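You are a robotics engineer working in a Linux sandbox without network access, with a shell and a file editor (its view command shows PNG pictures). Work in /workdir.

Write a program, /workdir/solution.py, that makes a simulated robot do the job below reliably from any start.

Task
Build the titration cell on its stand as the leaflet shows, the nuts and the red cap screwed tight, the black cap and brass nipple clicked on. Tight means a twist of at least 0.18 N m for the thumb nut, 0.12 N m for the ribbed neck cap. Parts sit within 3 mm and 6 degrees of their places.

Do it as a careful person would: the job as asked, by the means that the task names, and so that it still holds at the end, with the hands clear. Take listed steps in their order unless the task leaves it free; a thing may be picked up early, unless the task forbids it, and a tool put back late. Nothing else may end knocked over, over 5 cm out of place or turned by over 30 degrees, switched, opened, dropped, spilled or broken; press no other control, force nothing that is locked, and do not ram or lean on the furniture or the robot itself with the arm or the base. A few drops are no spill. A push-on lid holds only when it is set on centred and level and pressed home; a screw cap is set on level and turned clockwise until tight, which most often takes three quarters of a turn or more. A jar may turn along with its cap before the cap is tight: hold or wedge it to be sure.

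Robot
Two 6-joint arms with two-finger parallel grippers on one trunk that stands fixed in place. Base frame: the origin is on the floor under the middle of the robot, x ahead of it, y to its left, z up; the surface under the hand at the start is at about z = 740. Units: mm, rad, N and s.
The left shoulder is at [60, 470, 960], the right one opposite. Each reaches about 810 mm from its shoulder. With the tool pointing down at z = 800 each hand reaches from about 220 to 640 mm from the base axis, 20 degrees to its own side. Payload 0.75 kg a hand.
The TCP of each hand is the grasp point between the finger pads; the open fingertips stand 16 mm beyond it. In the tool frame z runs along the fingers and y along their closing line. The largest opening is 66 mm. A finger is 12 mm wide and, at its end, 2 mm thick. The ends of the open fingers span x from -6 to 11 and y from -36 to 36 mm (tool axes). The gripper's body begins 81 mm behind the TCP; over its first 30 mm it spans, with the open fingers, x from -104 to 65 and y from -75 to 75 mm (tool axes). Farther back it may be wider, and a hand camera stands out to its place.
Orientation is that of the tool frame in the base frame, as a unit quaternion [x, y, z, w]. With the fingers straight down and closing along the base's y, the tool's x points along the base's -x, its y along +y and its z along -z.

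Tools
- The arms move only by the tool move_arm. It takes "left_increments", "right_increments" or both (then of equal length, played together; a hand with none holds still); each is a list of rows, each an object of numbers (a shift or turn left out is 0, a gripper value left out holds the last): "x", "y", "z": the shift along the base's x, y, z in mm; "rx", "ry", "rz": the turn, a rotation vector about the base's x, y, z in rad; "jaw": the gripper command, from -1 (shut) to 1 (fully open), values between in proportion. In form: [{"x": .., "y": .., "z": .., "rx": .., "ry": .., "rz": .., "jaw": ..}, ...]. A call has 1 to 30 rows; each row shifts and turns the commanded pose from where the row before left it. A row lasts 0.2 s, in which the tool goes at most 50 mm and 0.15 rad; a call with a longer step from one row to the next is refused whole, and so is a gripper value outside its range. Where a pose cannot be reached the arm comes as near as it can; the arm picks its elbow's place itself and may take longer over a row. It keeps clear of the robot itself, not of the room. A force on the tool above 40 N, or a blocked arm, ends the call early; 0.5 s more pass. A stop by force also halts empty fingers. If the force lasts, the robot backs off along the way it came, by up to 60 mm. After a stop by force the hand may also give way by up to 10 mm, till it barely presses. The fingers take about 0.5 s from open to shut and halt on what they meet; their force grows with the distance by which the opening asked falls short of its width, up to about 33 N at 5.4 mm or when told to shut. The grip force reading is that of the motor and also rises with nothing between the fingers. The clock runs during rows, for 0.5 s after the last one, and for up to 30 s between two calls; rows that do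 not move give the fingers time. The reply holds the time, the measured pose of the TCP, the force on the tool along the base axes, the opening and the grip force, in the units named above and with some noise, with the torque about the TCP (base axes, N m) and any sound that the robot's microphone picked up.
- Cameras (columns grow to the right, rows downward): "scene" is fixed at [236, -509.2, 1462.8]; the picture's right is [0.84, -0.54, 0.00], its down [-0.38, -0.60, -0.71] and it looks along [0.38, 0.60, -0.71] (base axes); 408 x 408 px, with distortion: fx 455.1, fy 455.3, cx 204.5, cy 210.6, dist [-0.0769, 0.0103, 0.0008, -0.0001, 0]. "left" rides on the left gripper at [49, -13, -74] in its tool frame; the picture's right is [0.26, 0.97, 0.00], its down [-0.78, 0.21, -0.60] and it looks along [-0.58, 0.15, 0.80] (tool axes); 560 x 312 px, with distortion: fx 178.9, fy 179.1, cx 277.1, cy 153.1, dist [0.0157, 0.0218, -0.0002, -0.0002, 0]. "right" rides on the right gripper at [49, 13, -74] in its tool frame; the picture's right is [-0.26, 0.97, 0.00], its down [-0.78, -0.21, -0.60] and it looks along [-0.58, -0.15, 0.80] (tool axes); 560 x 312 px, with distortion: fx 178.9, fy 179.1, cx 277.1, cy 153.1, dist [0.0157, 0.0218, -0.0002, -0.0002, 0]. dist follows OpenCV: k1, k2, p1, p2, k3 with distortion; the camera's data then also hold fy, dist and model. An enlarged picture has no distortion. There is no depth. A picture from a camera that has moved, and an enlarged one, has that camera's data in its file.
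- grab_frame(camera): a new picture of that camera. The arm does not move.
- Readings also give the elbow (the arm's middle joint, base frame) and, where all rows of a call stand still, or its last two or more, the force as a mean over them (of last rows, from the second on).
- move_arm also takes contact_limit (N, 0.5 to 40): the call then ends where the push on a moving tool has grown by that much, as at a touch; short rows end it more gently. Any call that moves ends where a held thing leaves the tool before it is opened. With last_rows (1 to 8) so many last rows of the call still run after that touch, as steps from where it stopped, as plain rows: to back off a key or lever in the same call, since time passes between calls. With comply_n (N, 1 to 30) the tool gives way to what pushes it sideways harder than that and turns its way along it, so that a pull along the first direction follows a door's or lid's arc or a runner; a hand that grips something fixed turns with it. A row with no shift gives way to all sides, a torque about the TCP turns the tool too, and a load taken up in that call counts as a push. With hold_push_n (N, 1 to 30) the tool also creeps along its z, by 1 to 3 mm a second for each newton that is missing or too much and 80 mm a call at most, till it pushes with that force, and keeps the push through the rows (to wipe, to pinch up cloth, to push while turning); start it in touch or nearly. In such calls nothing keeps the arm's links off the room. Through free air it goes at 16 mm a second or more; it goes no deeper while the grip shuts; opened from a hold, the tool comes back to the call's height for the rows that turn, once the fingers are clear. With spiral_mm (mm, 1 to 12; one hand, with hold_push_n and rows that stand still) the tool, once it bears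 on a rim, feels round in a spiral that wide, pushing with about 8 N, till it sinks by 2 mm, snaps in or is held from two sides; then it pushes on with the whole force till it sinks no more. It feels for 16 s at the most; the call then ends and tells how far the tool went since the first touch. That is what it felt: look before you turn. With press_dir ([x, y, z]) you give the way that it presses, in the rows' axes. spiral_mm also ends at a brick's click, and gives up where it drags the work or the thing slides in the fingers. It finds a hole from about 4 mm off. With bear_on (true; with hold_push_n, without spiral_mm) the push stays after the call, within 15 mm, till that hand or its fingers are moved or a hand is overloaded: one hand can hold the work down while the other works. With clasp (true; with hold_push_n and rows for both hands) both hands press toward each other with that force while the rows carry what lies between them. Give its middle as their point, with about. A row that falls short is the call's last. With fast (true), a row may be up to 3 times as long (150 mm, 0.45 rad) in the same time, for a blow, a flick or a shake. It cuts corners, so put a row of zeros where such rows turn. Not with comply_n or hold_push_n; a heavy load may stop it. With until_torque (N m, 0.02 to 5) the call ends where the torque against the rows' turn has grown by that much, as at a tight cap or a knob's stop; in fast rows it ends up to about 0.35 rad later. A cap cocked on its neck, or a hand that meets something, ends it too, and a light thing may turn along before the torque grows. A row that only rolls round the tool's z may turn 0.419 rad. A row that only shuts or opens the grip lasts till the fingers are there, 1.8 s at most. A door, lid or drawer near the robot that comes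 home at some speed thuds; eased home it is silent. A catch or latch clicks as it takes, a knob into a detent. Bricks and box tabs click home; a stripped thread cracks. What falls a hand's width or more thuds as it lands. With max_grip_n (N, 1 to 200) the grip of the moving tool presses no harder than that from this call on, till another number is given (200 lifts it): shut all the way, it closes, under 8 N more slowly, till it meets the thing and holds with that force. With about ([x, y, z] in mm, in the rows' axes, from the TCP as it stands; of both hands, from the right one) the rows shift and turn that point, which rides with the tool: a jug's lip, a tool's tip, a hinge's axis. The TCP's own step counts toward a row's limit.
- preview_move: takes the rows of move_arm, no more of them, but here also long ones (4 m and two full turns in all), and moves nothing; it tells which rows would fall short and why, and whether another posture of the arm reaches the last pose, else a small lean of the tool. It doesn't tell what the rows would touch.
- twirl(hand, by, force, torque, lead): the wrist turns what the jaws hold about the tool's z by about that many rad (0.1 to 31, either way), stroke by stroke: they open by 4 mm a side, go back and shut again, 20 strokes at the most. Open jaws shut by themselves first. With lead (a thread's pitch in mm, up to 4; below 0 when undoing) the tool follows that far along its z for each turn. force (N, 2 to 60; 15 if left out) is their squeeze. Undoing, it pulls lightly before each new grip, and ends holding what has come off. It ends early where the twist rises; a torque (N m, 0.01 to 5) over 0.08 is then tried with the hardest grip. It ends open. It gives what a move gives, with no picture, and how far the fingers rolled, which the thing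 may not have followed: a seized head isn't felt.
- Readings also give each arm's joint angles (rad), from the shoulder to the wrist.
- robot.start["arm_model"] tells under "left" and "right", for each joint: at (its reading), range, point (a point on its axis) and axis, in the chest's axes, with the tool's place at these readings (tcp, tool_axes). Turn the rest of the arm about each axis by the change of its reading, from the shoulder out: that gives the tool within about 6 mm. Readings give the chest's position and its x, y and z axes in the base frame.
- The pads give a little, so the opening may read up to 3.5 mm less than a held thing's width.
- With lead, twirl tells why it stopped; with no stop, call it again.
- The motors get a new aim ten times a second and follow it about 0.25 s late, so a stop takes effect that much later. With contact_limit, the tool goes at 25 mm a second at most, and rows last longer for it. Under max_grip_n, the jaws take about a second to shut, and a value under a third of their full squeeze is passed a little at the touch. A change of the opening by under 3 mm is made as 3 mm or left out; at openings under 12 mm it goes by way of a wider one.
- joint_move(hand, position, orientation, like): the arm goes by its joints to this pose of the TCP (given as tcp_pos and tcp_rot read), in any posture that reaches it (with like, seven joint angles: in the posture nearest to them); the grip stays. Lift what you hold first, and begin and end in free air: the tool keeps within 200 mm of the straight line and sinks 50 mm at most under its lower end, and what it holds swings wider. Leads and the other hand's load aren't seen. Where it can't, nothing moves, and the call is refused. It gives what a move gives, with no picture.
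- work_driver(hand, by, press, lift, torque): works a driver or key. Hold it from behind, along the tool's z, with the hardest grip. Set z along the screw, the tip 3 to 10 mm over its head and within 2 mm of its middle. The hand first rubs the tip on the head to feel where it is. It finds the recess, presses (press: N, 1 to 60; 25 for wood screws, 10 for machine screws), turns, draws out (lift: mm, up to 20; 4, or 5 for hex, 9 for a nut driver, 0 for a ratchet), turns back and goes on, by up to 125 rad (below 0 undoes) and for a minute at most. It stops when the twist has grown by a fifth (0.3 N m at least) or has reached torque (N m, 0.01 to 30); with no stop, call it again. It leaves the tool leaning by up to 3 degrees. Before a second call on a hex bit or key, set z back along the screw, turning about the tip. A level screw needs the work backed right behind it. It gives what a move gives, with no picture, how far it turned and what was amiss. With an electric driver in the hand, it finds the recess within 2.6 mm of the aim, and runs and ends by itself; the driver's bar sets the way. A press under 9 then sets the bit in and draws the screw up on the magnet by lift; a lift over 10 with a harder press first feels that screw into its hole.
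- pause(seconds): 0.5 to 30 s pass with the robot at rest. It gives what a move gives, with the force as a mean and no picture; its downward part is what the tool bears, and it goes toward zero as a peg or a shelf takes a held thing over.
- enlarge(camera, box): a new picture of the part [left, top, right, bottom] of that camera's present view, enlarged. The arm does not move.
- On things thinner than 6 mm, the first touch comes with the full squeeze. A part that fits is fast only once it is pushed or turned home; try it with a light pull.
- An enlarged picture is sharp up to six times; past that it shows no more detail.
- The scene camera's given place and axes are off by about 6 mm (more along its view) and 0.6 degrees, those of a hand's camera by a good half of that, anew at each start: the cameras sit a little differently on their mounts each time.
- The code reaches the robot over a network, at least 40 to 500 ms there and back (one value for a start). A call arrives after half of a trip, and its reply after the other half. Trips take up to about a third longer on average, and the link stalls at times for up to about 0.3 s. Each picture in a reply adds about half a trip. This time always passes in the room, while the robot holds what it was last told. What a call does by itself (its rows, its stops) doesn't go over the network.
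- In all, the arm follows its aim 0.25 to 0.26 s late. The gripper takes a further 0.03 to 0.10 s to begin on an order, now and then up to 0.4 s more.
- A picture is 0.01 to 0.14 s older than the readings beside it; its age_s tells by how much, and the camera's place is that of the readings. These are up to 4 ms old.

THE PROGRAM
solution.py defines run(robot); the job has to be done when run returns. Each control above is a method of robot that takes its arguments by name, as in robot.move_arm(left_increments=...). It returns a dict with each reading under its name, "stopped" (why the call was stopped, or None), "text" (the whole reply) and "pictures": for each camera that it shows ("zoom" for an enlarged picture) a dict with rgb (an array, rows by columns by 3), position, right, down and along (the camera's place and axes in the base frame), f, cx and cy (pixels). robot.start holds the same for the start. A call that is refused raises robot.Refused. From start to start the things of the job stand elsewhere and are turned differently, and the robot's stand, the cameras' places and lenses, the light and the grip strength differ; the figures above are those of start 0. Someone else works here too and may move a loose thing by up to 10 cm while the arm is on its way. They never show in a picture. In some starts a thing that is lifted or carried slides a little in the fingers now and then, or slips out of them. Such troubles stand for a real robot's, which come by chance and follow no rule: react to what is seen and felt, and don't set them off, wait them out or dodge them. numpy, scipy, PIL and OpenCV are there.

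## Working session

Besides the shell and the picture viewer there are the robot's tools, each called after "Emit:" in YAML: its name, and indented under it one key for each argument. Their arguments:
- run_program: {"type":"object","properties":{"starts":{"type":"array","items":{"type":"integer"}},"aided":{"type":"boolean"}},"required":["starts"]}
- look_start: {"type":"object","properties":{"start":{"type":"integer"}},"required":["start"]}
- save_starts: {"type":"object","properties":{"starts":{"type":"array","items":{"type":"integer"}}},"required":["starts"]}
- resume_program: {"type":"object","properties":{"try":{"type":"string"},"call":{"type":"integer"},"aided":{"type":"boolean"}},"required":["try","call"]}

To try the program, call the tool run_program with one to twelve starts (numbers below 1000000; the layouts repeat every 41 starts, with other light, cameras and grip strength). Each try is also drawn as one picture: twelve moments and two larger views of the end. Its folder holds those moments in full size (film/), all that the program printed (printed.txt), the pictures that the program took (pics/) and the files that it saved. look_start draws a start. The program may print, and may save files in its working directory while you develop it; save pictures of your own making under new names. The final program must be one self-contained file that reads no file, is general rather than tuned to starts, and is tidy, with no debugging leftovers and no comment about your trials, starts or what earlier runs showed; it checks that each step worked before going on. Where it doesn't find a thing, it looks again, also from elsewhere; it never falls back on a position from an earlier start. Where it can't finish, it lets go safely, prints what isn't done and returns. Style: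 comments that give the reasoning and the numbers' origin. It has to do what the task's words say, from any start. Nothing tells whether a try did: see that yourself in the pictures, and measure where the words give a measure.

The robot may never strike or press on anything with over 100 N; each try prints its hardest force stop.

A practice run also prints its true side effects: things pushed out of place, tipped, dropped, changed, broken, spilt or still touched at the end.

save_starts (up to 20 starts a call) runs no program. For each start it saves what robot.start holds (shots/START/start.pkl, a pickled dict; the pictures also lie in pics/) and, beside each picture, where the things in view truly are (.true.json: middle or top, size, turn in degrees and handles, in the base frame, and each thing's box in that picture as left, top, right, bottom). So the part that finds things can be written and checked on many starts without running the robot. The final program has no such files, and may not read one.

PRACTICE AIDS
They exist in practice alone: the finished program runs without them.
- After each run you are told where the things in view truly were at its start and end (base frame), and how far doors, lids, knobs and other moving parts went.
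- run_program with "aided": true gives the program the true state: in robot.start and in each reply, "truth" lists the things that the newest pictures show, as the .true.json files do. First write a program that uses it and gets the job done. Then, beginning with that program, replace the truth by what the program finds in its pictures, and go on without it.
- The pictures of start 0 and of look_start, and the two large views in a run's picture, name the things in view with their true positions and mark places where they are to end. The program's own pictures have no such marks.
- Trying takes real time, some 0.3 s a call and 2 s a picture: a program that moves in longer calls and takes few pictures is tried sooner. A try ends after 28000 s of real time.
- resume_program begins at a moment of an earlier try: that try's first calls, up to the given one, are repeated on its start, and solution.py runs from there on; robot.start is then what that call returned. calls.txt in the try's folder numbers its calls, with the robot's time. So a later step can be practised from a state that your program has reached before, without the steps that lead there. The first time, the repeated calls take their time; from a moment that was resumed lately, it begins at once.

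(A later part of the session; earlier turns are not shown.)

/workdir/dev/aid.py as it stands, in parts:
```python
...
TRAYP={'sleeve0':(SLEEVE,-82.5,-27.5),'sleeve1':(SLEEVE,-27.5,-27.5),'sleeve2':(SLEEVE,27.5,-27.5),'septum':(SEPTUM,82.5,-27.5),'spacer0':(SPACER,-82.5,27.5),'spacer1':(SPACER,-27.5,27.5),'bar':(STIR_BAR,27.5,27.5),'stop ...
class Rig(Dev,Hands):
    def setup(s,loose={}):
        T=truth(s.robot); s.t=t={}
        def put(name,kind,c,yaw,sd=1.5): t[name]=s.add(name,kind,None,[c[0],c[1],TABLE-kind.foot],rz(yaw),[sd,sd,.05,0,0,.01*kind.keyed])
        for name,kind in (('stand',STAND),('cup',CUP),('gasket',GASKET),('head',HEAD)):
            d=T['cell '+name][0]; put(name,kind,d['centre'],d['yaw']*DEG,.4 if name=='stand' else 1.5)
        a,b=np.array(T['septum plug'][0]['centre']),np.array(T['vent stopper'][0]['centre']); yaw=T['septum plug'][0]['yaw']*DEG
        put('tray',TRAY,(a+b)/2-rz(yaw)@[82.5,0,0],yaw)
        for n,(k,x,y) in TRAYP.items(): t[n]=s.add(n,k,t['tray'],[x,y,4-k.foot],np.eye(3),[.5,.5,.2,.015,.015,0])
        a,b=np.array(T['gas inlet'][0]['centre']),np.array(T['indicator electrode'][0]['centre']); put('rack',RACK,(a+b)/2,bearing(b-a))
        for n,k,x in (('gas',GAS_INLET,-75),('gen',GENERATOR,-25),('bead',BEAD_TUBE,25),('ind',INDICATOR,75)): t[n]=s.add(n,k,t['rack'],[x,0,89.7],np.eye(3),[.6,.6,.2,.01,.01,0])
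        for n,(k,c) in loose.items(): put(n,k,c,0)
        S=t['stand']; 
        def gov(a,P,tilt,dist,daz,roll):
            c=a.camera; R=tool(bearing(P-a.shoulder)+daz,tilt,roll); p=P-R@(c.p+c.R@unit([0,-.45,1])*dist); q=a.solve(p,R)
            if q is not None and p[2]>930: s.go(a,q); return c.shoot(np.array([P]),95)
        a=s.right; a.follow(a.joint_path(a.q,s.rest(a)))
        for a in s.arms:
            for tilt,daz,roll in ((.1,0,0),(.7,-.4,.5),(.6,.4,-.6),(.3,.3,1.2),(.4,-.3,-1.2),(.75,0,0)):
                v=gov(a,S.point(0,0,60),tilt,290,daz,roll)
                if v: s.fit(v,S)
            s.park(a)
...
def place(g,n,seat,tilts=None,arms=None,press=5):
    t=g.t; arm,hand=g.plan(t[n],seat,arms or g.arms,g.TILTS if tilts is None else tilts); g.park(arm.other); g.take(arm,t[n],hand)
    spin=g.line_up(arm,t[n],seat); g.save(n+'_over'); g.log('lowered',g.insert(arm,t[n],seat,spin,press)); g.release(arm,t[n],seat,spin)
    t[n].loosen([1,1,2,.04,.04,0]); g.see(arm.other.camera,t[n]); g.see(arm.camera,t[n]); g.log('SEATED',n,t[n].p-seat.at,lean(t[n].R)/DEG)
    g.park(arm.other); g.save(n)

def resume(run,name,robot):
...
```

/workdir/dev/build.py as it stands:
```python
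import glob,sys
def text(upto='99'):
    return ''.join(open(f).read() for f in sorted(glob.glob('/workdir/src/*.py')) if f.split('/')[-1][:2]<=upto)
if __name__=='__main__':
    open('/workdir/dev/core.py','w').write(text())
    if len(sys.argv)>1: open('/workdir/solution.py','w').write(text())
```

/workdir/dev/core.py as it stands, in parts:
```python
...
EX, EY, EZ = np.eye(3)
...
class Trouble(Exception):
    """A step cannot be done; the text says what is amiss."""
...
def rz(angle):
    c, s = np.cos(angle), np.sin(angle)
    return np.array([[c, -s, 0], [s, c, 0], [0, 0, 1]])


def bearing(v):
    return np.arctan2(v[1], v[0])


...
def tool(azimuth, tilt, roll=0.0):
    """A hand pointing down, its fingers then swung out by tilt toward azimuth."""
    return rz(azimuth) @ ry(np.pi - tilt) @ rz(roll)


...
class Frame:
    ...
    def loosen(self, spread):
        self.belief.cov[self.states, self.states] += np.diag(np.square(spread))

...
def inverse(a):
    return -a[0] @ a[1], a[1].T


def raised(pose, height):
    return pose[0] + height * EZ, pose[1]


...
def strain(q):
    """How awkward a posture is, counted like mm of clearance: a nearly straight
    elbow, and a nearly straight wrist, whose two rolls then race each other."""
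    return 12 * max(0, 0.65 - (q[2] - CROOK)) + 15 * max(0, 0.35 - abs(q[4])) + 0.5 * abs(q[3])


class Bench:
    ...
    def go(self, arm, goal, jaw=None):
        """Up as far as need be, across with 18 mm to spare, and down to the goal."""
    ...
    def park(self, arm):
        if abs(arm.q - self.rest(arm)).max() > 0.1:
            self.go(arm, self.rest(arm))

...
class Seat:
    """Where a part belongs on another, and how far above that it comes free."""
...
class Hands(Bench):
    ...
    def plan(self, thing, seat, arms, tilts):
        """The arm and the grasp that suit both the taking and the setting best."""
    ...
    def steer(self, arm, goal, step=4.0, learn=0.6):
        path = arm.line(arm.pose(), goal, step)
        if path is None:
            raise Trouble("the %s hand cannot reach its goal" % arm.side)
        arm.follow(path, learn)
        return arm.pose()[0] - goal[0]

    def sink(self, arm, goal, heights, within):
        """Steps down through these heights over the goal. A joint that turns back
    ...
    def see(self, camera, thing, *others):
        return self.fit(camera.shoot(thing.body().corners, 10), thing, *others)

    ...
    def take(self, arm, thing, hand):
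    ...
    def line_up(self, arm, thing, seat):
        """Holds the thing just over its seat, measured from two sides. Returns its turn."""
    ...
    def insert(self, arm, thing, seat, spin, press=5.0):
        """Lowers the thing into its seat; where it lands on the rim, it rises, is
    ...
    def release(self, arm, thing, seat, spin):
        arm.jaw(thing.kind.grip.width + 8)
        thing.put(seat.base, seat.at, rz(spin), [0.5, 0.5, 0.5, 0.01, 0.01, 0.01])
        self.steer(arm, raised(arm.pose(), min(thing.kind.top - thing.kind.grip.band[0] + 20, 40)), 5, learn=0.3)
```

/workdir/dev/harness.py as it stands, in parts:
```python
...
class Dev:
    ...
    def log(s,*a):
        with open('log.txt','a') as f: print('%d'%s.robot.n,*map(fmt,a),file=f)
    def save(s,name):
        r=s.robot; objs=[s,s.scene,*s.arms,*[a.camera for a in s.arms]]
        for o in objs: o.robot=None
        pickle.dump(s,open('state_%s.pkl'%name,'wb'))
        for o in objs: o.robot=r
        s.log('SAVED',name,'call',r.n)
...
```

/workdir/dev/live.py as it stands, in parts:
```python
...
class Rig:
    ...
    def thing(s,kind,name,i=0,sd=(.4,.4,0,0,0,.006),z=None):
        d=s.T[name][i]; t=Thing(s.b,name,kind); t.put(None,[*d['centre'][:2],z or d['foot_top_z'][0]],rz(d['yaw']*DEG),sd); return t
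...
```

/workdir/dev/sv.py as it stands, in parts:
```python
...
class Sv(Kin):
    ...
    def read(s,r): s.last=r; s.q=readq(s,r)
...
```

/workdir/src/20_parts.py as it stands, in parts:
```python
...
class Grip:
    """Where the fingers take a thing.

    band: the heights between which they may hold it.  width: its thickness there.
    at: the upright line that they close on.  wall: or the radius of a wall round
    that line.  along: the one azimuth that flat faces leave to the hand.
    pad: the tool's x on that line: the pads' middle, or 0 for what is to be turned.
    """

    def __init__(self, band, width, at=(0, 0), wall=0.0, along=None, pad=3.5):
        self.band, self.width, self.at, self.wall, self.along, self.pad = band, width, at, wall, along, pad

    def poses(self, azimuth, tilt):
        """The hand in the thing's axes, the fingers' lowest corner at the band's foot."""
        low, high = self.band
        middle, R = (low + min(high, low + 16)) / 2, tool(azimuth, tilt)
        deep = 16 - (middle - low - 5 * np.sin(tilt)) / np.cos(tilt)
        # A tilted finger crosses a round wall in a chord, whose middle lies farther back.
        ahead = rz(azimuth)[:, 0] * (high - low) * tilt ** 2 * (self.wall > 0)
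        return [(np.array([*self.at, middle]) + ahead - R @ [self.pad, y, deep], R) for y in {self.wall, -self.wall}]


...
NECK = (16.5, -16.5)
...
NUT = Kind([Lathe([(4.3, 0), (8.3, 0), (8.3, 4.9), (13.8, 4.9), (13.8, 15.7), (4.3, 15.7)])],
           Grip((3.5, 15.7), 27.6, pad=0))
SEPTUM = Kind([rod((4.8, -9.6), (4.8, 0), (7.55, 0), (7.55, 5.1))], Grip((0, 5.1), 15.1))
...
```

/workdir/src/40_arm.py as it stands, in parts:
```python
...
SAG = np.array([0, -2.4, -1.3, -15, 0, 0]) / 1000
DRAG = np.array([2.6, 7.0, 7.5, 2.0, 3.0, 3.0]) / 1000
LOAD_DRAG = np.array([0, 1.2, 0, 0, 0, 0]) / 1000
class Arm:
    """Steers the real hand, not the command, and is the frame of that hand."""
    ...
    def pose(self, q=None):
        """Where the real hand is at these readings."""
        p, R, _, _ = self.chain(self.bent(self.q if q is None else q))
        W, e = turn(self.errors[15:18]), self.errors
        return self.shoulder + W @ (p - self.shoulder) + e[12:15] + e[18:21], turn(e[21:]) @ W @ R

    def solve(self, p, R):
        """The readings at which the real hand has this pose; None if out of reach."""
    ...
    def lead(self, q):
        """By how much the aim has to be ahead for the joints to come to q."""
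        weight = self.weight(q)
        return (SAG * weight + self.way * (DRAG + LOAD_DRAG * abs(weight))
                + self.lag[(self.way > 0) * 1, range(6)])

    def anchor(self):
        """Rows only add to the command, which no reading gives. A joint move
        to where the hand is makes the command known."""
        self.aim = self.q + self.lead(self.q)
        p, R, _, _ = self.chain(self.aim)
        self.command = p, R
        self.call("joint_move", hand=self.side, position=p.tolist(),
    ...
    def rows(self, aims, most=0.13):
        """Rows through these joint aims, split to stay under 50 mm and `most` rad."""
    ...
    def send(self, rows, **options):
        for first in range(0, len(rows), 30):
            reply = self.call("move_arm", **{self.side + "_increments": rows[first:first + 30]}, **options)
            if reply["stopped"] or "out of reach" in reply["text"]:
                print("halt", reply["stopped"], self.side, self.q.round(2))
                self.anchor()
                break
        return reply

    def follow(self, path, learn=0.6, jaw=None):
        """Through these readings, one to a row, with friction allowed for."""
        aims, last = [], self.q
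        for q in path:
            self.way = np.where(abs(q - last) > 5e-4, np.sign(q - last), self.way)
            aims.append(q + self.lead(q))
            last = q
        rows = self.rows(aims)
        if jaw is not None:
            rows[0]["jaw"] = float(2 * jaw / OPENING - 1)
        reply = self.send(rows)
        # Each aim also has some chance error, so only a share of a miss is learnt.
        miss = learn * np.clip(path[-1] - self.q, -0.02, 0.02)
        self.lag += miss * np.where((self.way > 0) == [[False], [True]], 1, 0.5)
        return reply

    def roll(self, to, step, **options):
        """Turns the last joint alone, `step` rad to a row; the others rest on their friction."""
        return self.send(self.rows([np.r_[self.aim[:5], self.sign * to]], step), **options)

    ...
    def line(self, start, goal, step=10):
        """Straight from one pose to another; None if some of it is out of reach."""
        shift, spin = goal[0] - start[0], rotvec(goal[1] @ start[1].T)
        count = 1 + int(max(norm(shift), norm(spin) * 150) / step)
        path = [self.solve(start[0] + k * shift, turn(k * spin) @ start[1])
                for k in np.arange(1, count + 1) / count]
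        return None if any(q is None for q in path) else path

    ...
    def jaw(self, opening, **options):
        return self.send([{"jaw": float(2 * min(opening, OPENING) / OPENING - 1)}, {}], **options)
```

```bash
cd /workdir && d=$(ls -d runs/* | tail -1); cat $d/log.txt; cat $d/printed.txt
```

```text
346 turn None t 554.40 q6 2.691 aim 2.700 tz 0.02 [-0.2 -1.4  5.3] [375.8 110.8 899.5] 26.60 []
348 back None t 560.00 q6 -2.686 aim -2.700 tz 0.00 [ 0.  -0.3  0.9] [375.1 112.8 896.7] 36.60 []
349.1 left nut0 0.68 [145] d [ 0.6  0.5 -1. ] [-0.1 -0.  -0. ] 0.11s
349 nut 2.68 [-0.1  0.1  7. ]
350 shut None t 561.90 q6 -2.700 aim -2.700 tz 0.04 [-2.3  1.8  0.5] [374.8 112.7 896.6] 26.60 []
351 turn None t 565.70 q6 2.691 aim 2.700 tz 0.06 [-1.7  0.4  5.4] [373.7 112.  895.7] 26.60 []
353 back None t 571.10 q6 -2.684 aim -2.700 tz 0.00 [-1.   0.9  1.3] [375.8 112.9 895.4] 36.60 []
354.2 left nut0 0.68 [146] d [ 0.   1.  -0.9] [-0.1 -0.  -0. ] 0.09s
354 nut 8.07 [-0.1  0.1  6.3]
355 shut None t 573.10 q6 -2.698 aim -2.700 tz -0.02 [-0.8 -0.2  3.2] [375.2 112.3 895.2] 26.20 []
356 turn None t 577.00 q6 2.688 aim 2.700 tz 0.03 [-2.   1.5  0.8] [374.5 112.  894.5] 26.20 []
358 back None t 582.00 q6 -2.688 aim -2.700 tz 0.01 [-3.1  2.6 -0.9] [374.9 113.6 893.1] 36.20 []
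359.3 left nut0 0.67 [145] d [ 0.2  0.6 -1.4] [-0.1 -0.  -0. ] 0.09s
359 nut 13.46 [-0.2  0.1  5.1]
360 shut None t 583.90 q6 -2.697 aim -2.700 tz -0.02 [-2.1  2.2 -0.1] [374.7 113.2 893.4] 26.30 []
361 turn None t 587.50 q6 2.688 aim 2.700 tz 0.01 [-2.6  2.6  5.6] [373.5 113.1 892.3] 26.30 []
363 back None t 593.20 q6 -2.693 aim -2.700 tz 0.00 [ 0.7 -0.9  1.2] [375.  113.5 892.7] 36.20 []
364.4 left nut0 0.60 [147] d [-0.3  1.3 -0.7] [-0.1 -0.   0. ] 0.10s
364 nut 18.84 [-0.2  0.1  4.6]
365 shut None t 595.10 q6 -2.698 aim -2.700 tz 0.02 [ 0.3 -0.5  2.8] [374.9 112.5 892.6] 26.60 []
366 turn None t 598.60 q6 2.690 aim 2.700 tz 0.00 [-0.6  0.5  0.7] [374.4 112.8 891.7] 26.60 []
368 back None t 603.90 q6 -2.686 aim -2.700 tz -0.01 [ 0.2 -0.2 -0.1] [375.3 113.2 892. ] 36.70 []
369.5 left nut0 0.64 [146] d [-0.2  1.  -1.3] [-0.1 -0.1  0. ] 0.10s
369 nut 24.23 [-0.3  0.1  3.5]
370 shut None t 605.90 q6 -2.698 aim -2.700 tz -0.04 [ 0.9 -1.2  2. ] [375.5 112.2 891.6] 26.30 []
372 turn stopped in row 8 (left hand): the torque grew by the amount asked; the commanded pose is now the measured one t 608.70 q6 -0.080 aim -0.073 tz -0.07 [ 0.4 -0.6  7.9] [375.5 112.7 891.3] 26.30 []
372 26.85
372 SAVED snug call 372
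373 step None t 610.90 q6 -0.033 aim -0.023 tz 0.05 [ 0.  -1.5  8.1] [375.5 112.7 891.4] 26.30 []
374 step None t 612.10 q6 0.021 aim 0.027 tz 0.08 [ 0.8 -1.   8.5] [375.5 112.7 891.3] 26.30 []
375 step None t 613.20 q6 0.066 aim 0.077 tz 0.05 [-0.3 -2.5  8.6] [375.5 112.7 891.3] 26.30 []
376 step None t 614.20 q6 0.115 aim 0.127 tz 0.03 [ 0.4 -1.   8.9] [375.5 112.7 891.3] 26.30 []
377 step None t 615.20 q6 0.164 aim 0.177 tz 0.11 [ 0.4 -2.1  8.3] [375.5 112.7 891.3] 26.30 []
378 step None t 616.20 q6 0.213 aim 0.227 tz 0.12 [ 0.2 -0.7  7.9] [375.5 112.7 891.3] 26.30 []
379 step None t 617.20 q6 0.262 aim 0.277 tz 0.08 [ 0.8 -1.4  8.2] [375.5 112.7 891.3] 26.30 []
380 step None t 618.20 q6 0.312 aim 0.327 tz 0.15 [ 0.4 -1.6  8. ] [375.5 112.7 891.3] 26.30 []
381 step None t 619.20 q6 0.361 aim 0.377 tz 0.10 [ 0.9 -1.   7.9] [375.5 112.6 891.2] 26.30 []
382 step None t 620.10 q6 0.410 aim 0.427 tz 0.14 [-0.4 -0.9  8.7] [375.5 112.6 891.2] 26.30 []
383 step None t 621.10 q6 0.463 aim 0.477 tz 0.11 [-0.7 -1.6  7.4] [375.4 112.7 891.2] 26.30 []
384 step None t 622.10 q6 0.511 aim 0.527 tz 0.17 [ 0.5 -1.1  8.8] [375.4 112.7 891.2] 26.30 []
385 step None t 623.30 q6 0.564 aim 0.577 tz 0.18 [-0.9  0.6  9.7] [375.5 112.8 891.2] 26.20 []
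386 step None t 624.60 q6 0.611 aim 0.627 tz 0.15 [ 0.3 -1.1  8.8] [375.4 112.9 891.2] 26.20 []
387 step None t 625.80 q6 0.665 aim 0.677 tz 0.17 [-3.5  2.4  6.2] [375.4 112.9 891.2] 26.20 []
388 step None t 626.90 q6 0.712 aim 0.727 tz 0.17 [ 0.4 -1.4  8.7] [375.4 112.9 891.2] 26.20 []
389 step None t 628.10 q6 0.763 aim 0.777 tz 0.12 [-2.3  0.7  5.8] [375.4 112.9 891.2] 26.20 []
390 step None t 629.30 q6 0.806 aim 0.827 tz 0.21 [ 0.4 -1.7  9. ] [375.4 113.  891.3] 26.20 []
391 step None t 630.60 q6 0.862 aim 0.877 tz 0.20 [-2.5  1.   5.8] [375.5 113.  891.3] 26.20 []
392 step None t 631.80 q6 0.913 aim 0.927 tz 0.20 [-0.5  0.5  8.9] [375.5 113.  891.3] 26.20 []
393 step None t 633.00 q6 0.956 aim 0.977 tz 0.22 [-0.1  0.1  7.7] [375.5 113.1 891.3] 26.20 []
394 step None t 634.20 q6 1.014 aim 1.027 tz 0.17 [ 0.8 -0.1  9.5] [375.6 113.1 891.3] 26.20 []
395 step None t 635.40 q6 1.063 aim 1.077 tz 0.20 [-0.4 -1.1 10.7] [375.5 113.2 891.3] 26.20 []
396 step None t 636.50 q6 1.112 aim 1.127 tz 0.18 [ 2.4 -3.  12.4] [375.5 113.2 891.3] 26.20 []
397 step None t 637.80 q6 1.162 aim 1.177 tz 0.17 [ 0.2 -1.6  8.9] [375.6 113.1 891.2] 26.20 []
398 step None t 639.00 q6 1.211 aim 1.227 tz 0.15 [-0.1 -0.7  9.2] [375.6 113.1 891.2] 26.20 []
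399 step None t 640.10 q6 1.264 aim 1.277 tz 0.17 [-0.4 -1.   9.8] [375.6 113.1 891.2] 26.20 []
400 step None t 641.30 q6 1.312 aim 1.327 tz 0.17 [ 1.5 -2.   8.1] [375.6 113.1 891.2] 26.20 []
401 step None t 642.50 q6 1.361 aim 1.377 tz 0.15 [-0.2 -1.8  7.7] [375.6 113.1 891.2] 26.20 []
402 step None t 643.70 q6 1.407 aim 1.427 tz 0.20 [ 0.5 -1.6  8.9] [375.6 113.2 891.2] 26.20 []
404.6 left nut0 0.63 [161] d [-0.6  1.5 -1.5] [0.1 0.  0.1] 0.09s
404 nut [-0.4 -0.1  2.5]
halt stopped in row 8 (left hand): the torque grew by the amount asked; the commanded pose is now the measured one left [0.8 0.5 1.4 0.  1.2 0.1]
```

```bash
cd /workdir && python3 - <<'E'
p='src/40_arm.py'; s=open(p).read()
s=s.replace('''        return (SAG * weight + self.way * (DRAG + LOAD_DRAG * abs(weight))
                + self.lag[(self.way > 0) * 1, range(6)])
''','''        return (SAG * weight + self.way * (DRAG + LOAD_DRAG * abs(weight))
                + (self.lag[0] * (1 - self.way) + self.lag[1] * (1 + self.way)) / 2)

    def relax(self):
        """Aims at where the hand would stay without friction, so that it neither
        presses on what it holds nor creeps when it is shaken."""
        self.way = np.zeros(6)
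        self.send(self.rows([self.q + self.lead(self.q)]))
''')
s=s.replace("self.lag += miss * np.where((self.way > 0) == [[False], [True]], 1, 0.5)","self.lag += miss * (0.75 + np.outer([-0.25, 0.25], self.way))")
open(p,'w').write(s)
E
python3 dev/build.py
cat > solution.py <<'E'
import sys; sys.path.insert(0,'/workdir/dev')
from aid import *
def run(robot):
    g=resume('025','nut0_on',robot); t=g.t; S=t['stand']; arm=g.left; n=t['nut0']
    seat=Seat(S,(-55,0,133.6),13.4); hand=inverse((n.p,n.R)); p,R=n.pose()
    n.put(S,(-55,0,133.6+8),S.R.T@rz(bearing(R[:,0])),[.2,.2,1,.002,.002,0]); g.park(arm.other)
    def rep(tag,r): g.log(tag,r['stopped'] and 'STOP','t',r['time_s'],'q6 %.3f aim %.3f'%(arm.q[5]*arm.sign,arm.aim[5]*arm.sign),'tz',r['left_torque'][2],arm.force,arm.pose()[0],arm.gap,[l for l in r['text'].split('\n') if 'sound' in l or 'hear' in l])
    total=0; arm.relax()
    for k in range(10):
        q0=arm.q[5]*arm.sign
        r=arm.roll(2.7,.4 if total<28 else .13,until_torque=.1); rep('turn',r); total+=arm.q[5]*arm.sign-q0
        if r['stopped']: break
        arm.jaw(36); rep('back',arm.roll(-2.7,.4)); n.loosen([0,0,1,0,0,0]); g.see(arm.camera,n); g.log('nut',total,n.p-seat.at); rep('shut',arm.jaw(0))
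    g.log(total); g.save('snug'); arm.relax()
    if arm.q[5]*arm.sign>0: arm.jaw(36); arm.roll(-1,.4); arm.jaw(0)
    for k in range(26):
        rep('step',arm.roll(arm.aim[5]*arm.sign+.06,.06))
    arm.jaw(36); g.see(arm.camera,n); g.log('nut',n.p-seat.at)
E
```

```text
(no output)
```

Emit:
resume_program:
  try: "runs/025_start0"
  call: 344

```text
start 0: the program ran to its end; ended at 687 s after 72 calls; force stops 0; side effects: none; picture: runs/028_start0/film.png
truly, at the start (base frame, mm): cell stand middle [466.0, 80.0, 813.0], turned -92.0 degrees; cell cup middle [625.0, 138.0, 777.0], turned -81.0 degrees; cell gasket middle [417.0, 219.0, 745.0], turned -93.0 degrees; cell head middle [359.0, 355.0, 754.0], turned -86.0 degrees; spacer middle [514.0, -58.0, 784.0], turned -90.0 degrees; spacer middle [514.0, -113.0, 784.0], turned -90.0 degrees; small stir bar middle [514.0, -168.0, 756.0], turned -90.0 degrees; joint sleeve middle [459.0, -58.0, 754.0], turned -90.0 degrees; joint sleeve middle [459.0, -113.0, 754.0], turned -90.0 degrees; joint sleeve middle [459.0, -168.0, 754.0], turned -90.0 degrees; septum plug middle [459.0, -223.0, 751.0], turned -90.0 degrees; generator electrode middle [653.0, -80.0, 806.0], turned -90.0 degrees; indicator electrode middle [653.0, -180.0, 810.0], turned -90.0 degrees; gas inlet middle [653.0, -30.0, 807.0], turned -90.0 degrees; bead tube middle [653.0, -130.0, 848.0], turned -90.0 degrees; vent stopper middle [514.0, -223.0, 754.0], turned -90.0 degrees
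truly, at the end (base frame, mm): cell stand middle [380.0, 57.0, 813.0], turned -88.0 degrees; cell cup middle [381.0, 56.0, 817.0], turned -111.0 degrees; cell gasket middle [381.0, 55.0, 854.0], turned -111.0 degrees; cell head middle [381.0, 57.0, 873.0], turned -88.0 degrees; spacer middle [379.0, 111.0, 820.0], turned -60.0 degrees; spacer middle [382.0, 2.0, 820.0], turned -75.0 degrees; joint sleeve middle [458.0, -168.0, 754.0], turned -90.0 degrees; septum plug middle [458.0, -223.0, 751.0], turned -90.0 degrees; generator electrode middle [653.0, -80.0, 806.0], turned -90.0 degrees; indicator electrode middle [653.0, -180.0, 810.0], turned -90.0 degrees; gas inlet middle [653.0, -30.0, 807.0], turned -90.0 degrees; bead tube middle [653.0, -130.0, 848.0], turned -90.0 degrees; vent stopper middle [513.0, -223.0, 754.0], turned -90.0 degrees; thumb nut middle [617.0, 226.0, 748.0], turned -121.0 degrees; thumb nut middle [378.0, 112.0, 881.0], turned -137.0 degrees; ribbed neck cap middle [583.0, 382.0, 750.0], turned -71.0 degrees
halt stopped in row 23 (left hand): the torque grew by the amount asked; the commanded pose is now the measured one left [ 0.8  0.5  1.4  0.   1.2 -0.1]
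```

```bash
cd /workdir && d=$(ls -d runs/* | tail -1); grep -v -e shut -e left $d/log.txt; cat $d/printed.txt
```

```text
347 turn None t 555.40 q6 2.688 aim 2.700 tz 0.02 [-1.   0.6 -5.7] [375.8 110.8 899.8] 26.60 []
349 back None t 560.80 q6 -2.688 aim -2.700 tz 0.04 [-2.1  1.  -1.5] [375.8 111.7 899.6] 36.60 []
350 nut 2.68 [-0.1  0.1  7.2]
352 turn None t 568.30 q6 2.684 aim 2.700 tz 0.01 [ 0.5 -0.2 -0.4] [375.1 111.  899. ] 26.80 []
354 back None t 573.30 q6 -2.688 aim -2.700 tz 0.00 [-1.1 -0.2  0.4] [375.4 111.4 899.4] 35.80 []
355 nut 8.06 [-0.1  0.1  5.9]
357 turn None t 578.80 q6 2.686 aim 2.700 tz -0.01 [ 1.3 -0.9  0.7] [375.6 110.9 899.2] 26.20 []
359 back None t 583.60 q6 -2.684 aim -2.700 tz -0.03 [-2.   1.2 -2.1] [375.6 111.2 899.7] 36.10 []
360 nut 13.45 [-0.1  0.1  4.9]
362 turn None t 591.40 q6 2.688 aim 2.700 tz 0.02 [ 0.6 -1.9  0.5] [375.2 111.1 898.9] 26.40 []
364 back None t 596.30 q6 -2.688 aim -2.700 tz -0.04 [ 0.7 -0.5 -1.1] [375.2 111.6 899.1] 36.40 []
365 nut 18.83 [-0.1  0.1  3.6]
367 turn None t 603.40 q6 2.695 aim 2.700 tz 0.03 [-2.   1.8 -0.6] [374.4 111.3 898.7] 26.80 []
369 back None t 608.60 q6 -2.683 aim -2.700 tz -0.01 [-0.5  2.7 -2.1] [375.3 111.7 899.4] 35.80 []
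370 nut 24.22 [-0.1  0.1  2.9]
372 turn None t 614.10 q6 2.688 aim 2.700 tz 0.01 [ 0.2 -1.2 -0.2] [375.3 111.  898.9] 26.50 []
374 back None t 619.10 q6 -2.691 aim -2.700 tz -0.01 [-2.3  2.3 -0.8] [375.  111.7 898.8] 36.50 []
375 nut 29.60 [-0.1  0.1  1.8]
378 turn None t 633.70 q6 2.688 aim 2.700 tz 0.03 [-1.4  1.3  0.4] [374.7 111.3 898.3] 26.00 []
380 back None t 638.50 q6 -2.690 aim -2.700 tz 0.01 [ 0.4 -0.1 -0.4] [375.3 111.3 899.1] 36.00 []
381 nut 34.99 [-0.1  0.1  0.8]
384 turn STOP t 648.00 q6 0.070 aim 0.072 tz -0.13 [0.7 1.1 0.3] [375.3 111.  898.9] 26.60 []
384 37.76
384 SAVED snug call 384
389 step None t 655.30 q6 -0.946 aim -0.940 tz 0.12 [ 0.5 -1.4 -0.9] [375.5 111.1 898.9] 26.60 []
390 step None t 656.50 q6 -0.890 aim -0.880 tz 0.17 [ 2.7 -1.7  5.4] [375.6 111.1 898.8] 26.60 []
391 step None t 657.70 q6 -0.831 aim -0.820 tz 0.17 [0.3 0.5 0.3] [375.4 111.1 898.9] 26.60 []
392 step None t 658.90 q6 -0.773 aim -0.760 tz 0.20 [-0.3  0.1  0.1] [375.3 111.1 898.9] 26.60 []
393 step None t 660.10 q6 -0.709 aim -0.700 tz 0.15 [ 0.7 -0.7  0.6] [375.8 111.  898.9] 26.30 []
394 step None t 661.30 q6 -0.656 aim -0.640 tz 0.22 [-0.7  1.1  0.3] [375.4 111.  898.9] 26.20 []
395 step None t 662.50 q6 -0.595 aim -0.580 tz 0.25 [-0.4  1.   0.4] [375.3 111.  898.9] 26.00 []
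396 step None t 663.60 q6 -0.539 aim -0.520 tz 0.31 [ 2.8 -2.4  3.4] [375.5 111.1 898.9] 26.00 []
397 step None t 664.90 q6 -0.485 aim -0.460 tz 0.38 [-0.1 -1.3  0. ] [375.3 111.1 899. ] 26.00 []
398 step None t 666.10 q6 -0.433 aim -0.400 tz 0.40 [ 1.5 -3.1  1.4] [375.3 111.1 899. ] 26.20 []
399 step None t 667.20 q6 -0.375 aim -0.340 tz 0.43 [-0.6  0.7 -0.8] [375.  111.2 899.1] 26.20 []
400 step None t 668.40 q6 -0.316 aim -0.280 tz 0.47 [ 1.5 -2.1 -0.4] [375.  111.2 899. ] 26.20 []
401 step None t 669.70 q6 -0.264 aim -0.220 tz 0.50 [ 1.2 -2.   1. ] [374.8 111.3 898.9] 26.30 []
402 step None t 670.90 q6 -0.199 aim -0.160 tz 0.49 [-1.6  0.7  2.6] [374.5 111.8 898.9] 26.40 []
403 step None t 672.10 q6 -0.134 aim -0.100 tz 0.49 [-3.   2.2  4.8] [374.3 112.2 898.9] 26.60 []
404 step None t 673.30 q6 -0.070 aim -0.040 tz 0.47 [-4.5  4.2  2.1] [373.6 112.5 898.7] 26.60 []
405 step None t 674.50 q6 0.009 aim 0.020 tz 0.19 [-6.   5.5 -0.9] [373.2 113.4 899.1] 26.20 []
406 step None t 675.70 q6 0.058 aim 0.080 tz 0.30 [-5.1  4.5  4.4] [373.3 113.8 899. ] 26.00 []
407 step None t 676.90 q6 0.113 aim 0.140 tz 0.41 [-5.2  6.5  3.7] [373.1 114.4 898.8] 25.80 []
408 step None t 678.00 q6 0.169 aim 0.200 tz 0.40 [-6.1  6.6  2.7] [373.5 115.3 898.9] 25.80 []
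409 step None t 679.20 q6 0.225 aim 0.260 tz 0.46 [-6.1  9.   1.7] [373.7 116.1 898.8] 25.80 []
410 step None t 680.30 q6 0.298 aim 0.320 tz 0.23 [-6.5  9.3  0.4] [374.2 116.9 898.9] 25.30 []
411 step None t 681.50 q6 0.372 aim 0.380 tz 0.15 [-5.   8.9  8.7] [374.8 118.1 898.8] 24.20 []
412 step None t 682.70 q6 0.429 aim 0.440 tz 0.13 [-5.1  9.7  5.2] [375.1 118.8 898.9] 23.80 []
413 step None t 683.90 q6 0.476 aim 0.500 tz 0.24 [-4.4 10.8  3.4] [375.9 119.5 898.9] 23.40 []
414 step None t 685.00 q6 0.536 aim 0.560 tz 0.29 [-3.   9.7  7.1] [376.4 120.2 898.7] 23.00 []
416 nut [-0.3  0.4  0.6]
halt stopped in row 23 (left hand): the torque grew by the amount asked; the commanded pose is now the measured one left [ 0.8  0.5  1.4  0.   1.2 -0.1]
```

```bash
cd /workdir && cat > src/82_fasten.py <<'E'


# ----------------------------------------------------------------------------
# Fastening: screwing tight and pressing home.
# ----------------------------------------------------------------------------

class Fitter(Hands):
    STROKE = 2.7      # the last joint turns to 3.05 rad either way

    def upright(self, arm, thing, seat):
        """Readings for a hand that stands on the seat's axis, at the start of a
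        stroke, with its tips 7.5 mm over the seat: clear of it, and on the
        part both before and after its way down the thread."""
        p = seat.pose()[0] + (7.5 + 16) * EZ
        q = arm.solve(p, tool(bearing(p - arm.shoulder), 0))
        return None if q is None else np.r_[q[:5], -arm.sign * self.STROKE]

    def twist(self, arm, torque):
        """Turns on in small steps. True once two readings, whose noise is 0.03 N m,
        show the torque; False if the stroke runs out first."""
        readings = [0.0]
        while arm.sign * arm.aim[5] < self.STROKE + 0.15:
            readings.append(arm.roll(arm.sign * arm.aim[5] + 0.06, 0.1)[arm.side + "_torque"][2])
            self.log("   twist", readings[-1], arm.force, arm.gap)
            if np.mean(readings[-2:]) >= torque:
                return True
        return False

    def screw(self, thing, seat, torque):
        """Turns a part that sits on the start of its thread until it is tight."""
        ways = [(arm, self.upright(arm, thing, seat)) for arm in self.arms]
        ways = [(strain(q), arm, q) for arm, q in ways if q is not None]
        if not ways:
            raise Trouble("no hand can stand over the " + thing.name)
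        _, arm, q = min(ways, key=lambda way: way[0])
        wide = thing.kind.grip.width + 9
        self.park(arm.other)
        self.go(arm, arm.solve(*raised(arm.pose(q), 36)), jaw=wide)
        thing.loosen([0.5, 0.5, 1, 0, 0, 0])
        self.see(arm.camera, thing, seat.base)
        goal = arm.pose(self.upright(arm, thing, seat))
        self.sink(arm, goal, (18, 10, 4, 0), 1.5)
        arm.relax()
        for stroke in range(12):
            above = thing.pose()[0][2] - seat.pose()[0][2]
            self.log("stroke", stroke, above, arm.pose()[0] - goal[0], arm.force)
            arm.jaw(0)
            # A stop comes 0.35 s late, so the last two turns go slowly.
            snug = arm.roll(self.STROKE, 0.4 if above > 2.5 else 0.13, until_torque=0.1)["stopped"]
            tight = snug and self.twist(arm, torque)
            self.log("  turned", arm.gap, arm.sign * arm.q[5], snug, tight)
            arm.jaw(wide)
            if not tight:
                arm.roll(-self.STROKE, 0.4)
            thing.loosen([0, 0, 1.5, 0, 0, 0])
            self.see(arm.camera, thing)
            if tight:
                break
        self.steer(arm, raised(arm.pose(), 35), 6, learn=0.3)
        return thing.pose()[0][2] - seat.pose()[0][2]
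E
python3 - <<'E'
p='src/20_parts.py'; s=open(p).read()
s=s.replace('''
    pad: the tool's x on that line: the pads' middle, or 0 for what is to be turned.''','').replace(", along=None, pad=3.5):",", along=None):").replace("self.along, self.pad = band, width, at, wall, along, pad","self.along = band, width, at, wall, along")
s=s.replace('''        """The hand in the thing's axes, the fingers' lowest corner at the band's foot."""''','''        """The hand in the thing's axes: the fingers' lowest corner at the foot of
        the band, and the middle of the pads (x = 3.5) on the line."""''').replace("[self.pad, y, deep]","[3.5, y, deep]").replace(", pad=0))","))")
open(p,'w').write(s)
p='dev/aid.py'; s=open(p).read()
s=s.replace("class Rig(Dev,Hands)","class Rig(Dev,Fitter)")
open(p,'w').write(s)
p='dev/harness.py'; s=open(p).read()
s+='''
_call=Arm.call
def call(a,name,**k):
    r=_call(a,name,**k)
    if a.aim is not None and not r['stopped']:
        with open('loads.txt','a') as f: print(a.sign,*a.aim.round(5),*a.q.round(5),*r[a.side+'_ft_force'],*r[a.side+'_torque'],file=f)
    for l in r['text'].split('\\n'):
        if not l.startswith(('left_','right_','chest','time_s')):
            with open('log.txt','a') as f: print(a.robot.n,'TEXT',l,file=f)
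    return r
Arm.call=call
'''
open(p,'w').write(s)
p='src/40_arm.py'; s=open(p).read()
s=s.replace('''                print("halt", reply["stopped"], self.side, self.q.round(2))\n''','')
open(p,'w').write(s)
E
python3 dev/build.py
cat > solution.py <<'E'
import sys; sys.path.insert(0,'/workdir/dev')
from aid import *
def run(robot):
    g=resume('025','nut0_on',robot); t=g.t; S=t['stand']; arm=g.left; H=t['head']
    seat=Seat(S,(-55,0,133.6),13.4); n=t['nut0']
    g.release(arm,n,seat,0); n.p[2]+=8
    g.log('SCREWED',g.screw(n,seat,.33)); g.save('nut0')
    n=t['nut1']; seat=Seat(S,(55,0,133.6),13.4); S.loosen([2,2,0,0,0,.03])
    arm,hand=g.plan(n,seat,g.arms,g.TILTS); g.park(arm.other); g.take(arm,n,hand)
    spin=g.line_up(arm,n,seat); h=g.insert(arm,n,seat,spin); g.release(arm,n,seat,spin); n.p[2]+=h; g.see(arm.other.camera,n)
    g.log('SCREWED',g.screw(n,seat,.33)); g.save('nut1'); S.loosen([2,2,0,0,0,.03])
    place(g,'septum',Seat(H,(*NECK,28),9.6),press=8)
E
```

```text
(no output)
```

Emit:
resume_program:
  try: "runs/025_start0"
  call: 344

```text
start 0: the program ran to its end; ended at 899 s after 182 calls; force stops 0; side effects: none; picture: runs/029_start0/film.png
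truly, at the start (base frame, mm): cell stand middle [466.0, 80.0, 813.0], turned -92.0 degrees; cell cup middle [625.0, 138.0, 777.0], turned -81.0 degrees; cell gasket middle [417.0, 219.0, 745.0], turned -93.0 degrees; cell head middle [359.0, 355.0, 754.0], turned -86.0 degrees; spacer middle [514.0, -58.0, 784.0], turned -90.0 degrees; spacer middle [514.0, -113.0, 784.0], turned -90.0 degrees; small stir bar middle [514.0, -168.0, 756.0], turned -90.0 degrees; joint sleeve middle [459.0, -58.0, 754.0], turned -90.0 degrees; joint sleeve middle [459.0, -113.0, 754.0], turned -90.0 degrees; joint sleeve middle [459.0, -168.0, 754.0], turned -90.0 degrees; septum plug middle [459.0, -223.0, 751.0], turned -90.0 degrees; generator electrode middle [653.0, -80.0, 806.0], turned -90.0 degrees; indicator electrode middle [653.0, -180.0, 810.0], turned -90.0 degrees; gas inlet middle [653.0, -30.0, 807.0], turned -90.0 degrees; bead tube middle [653.0, -130.0, 848.0], turned -90.0 degrees; vent stopper middle [514.0, -223.0, 754.0], turned -90.0 degrees
truly, at the end (base frame, mm): cell stand middle [379.0, 56.0, 813.0], turned -87.0 degrees; cell cup middle [380.0, 56.0, 817.0], turned -110.0 degrees; cell gasket middle [379.0, 55.0, 854.0], turned -110.0 degrees; cell head middle [379.0, 56.0, 873.0], turned -87.0 degrees; spacer middle [376.0, 111.0, 820.0], turned -59.0 degrees; spacer middle [381.0, 2.0, 820.0], turned -74.0 degrees; joint sleeve middle [458.0, -59.0, 754.0], turned -90.0 degrees; joint sleeve middle [458.0, -114.0, 754.0], turned -90.0 degrees; joint sleeve middle [458.0, -169.0, 754.0], turned -90.0 degrees; septum plug middle [363.0, 40.0, 886.0], turned -62.0 degrees; generator electrode middle [653.0, -80.0, 806.0], turned -90.0 degrees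; indicator electrode middle [653.0, -180.0, 810.0], turned -90.0 degrees; gas inlet middle [653.0, -30.0, 807.0], turned -90.0 degrees; bead tube middle [653.0, -130.0, 848.0], turned -90.0 degrees; vent stopper middle [513.0, -224.0, 754.0], turned -90.0 degrees; thumb nut middle [381.0, 1.0, 881.0], turned -178.0 degrees
```

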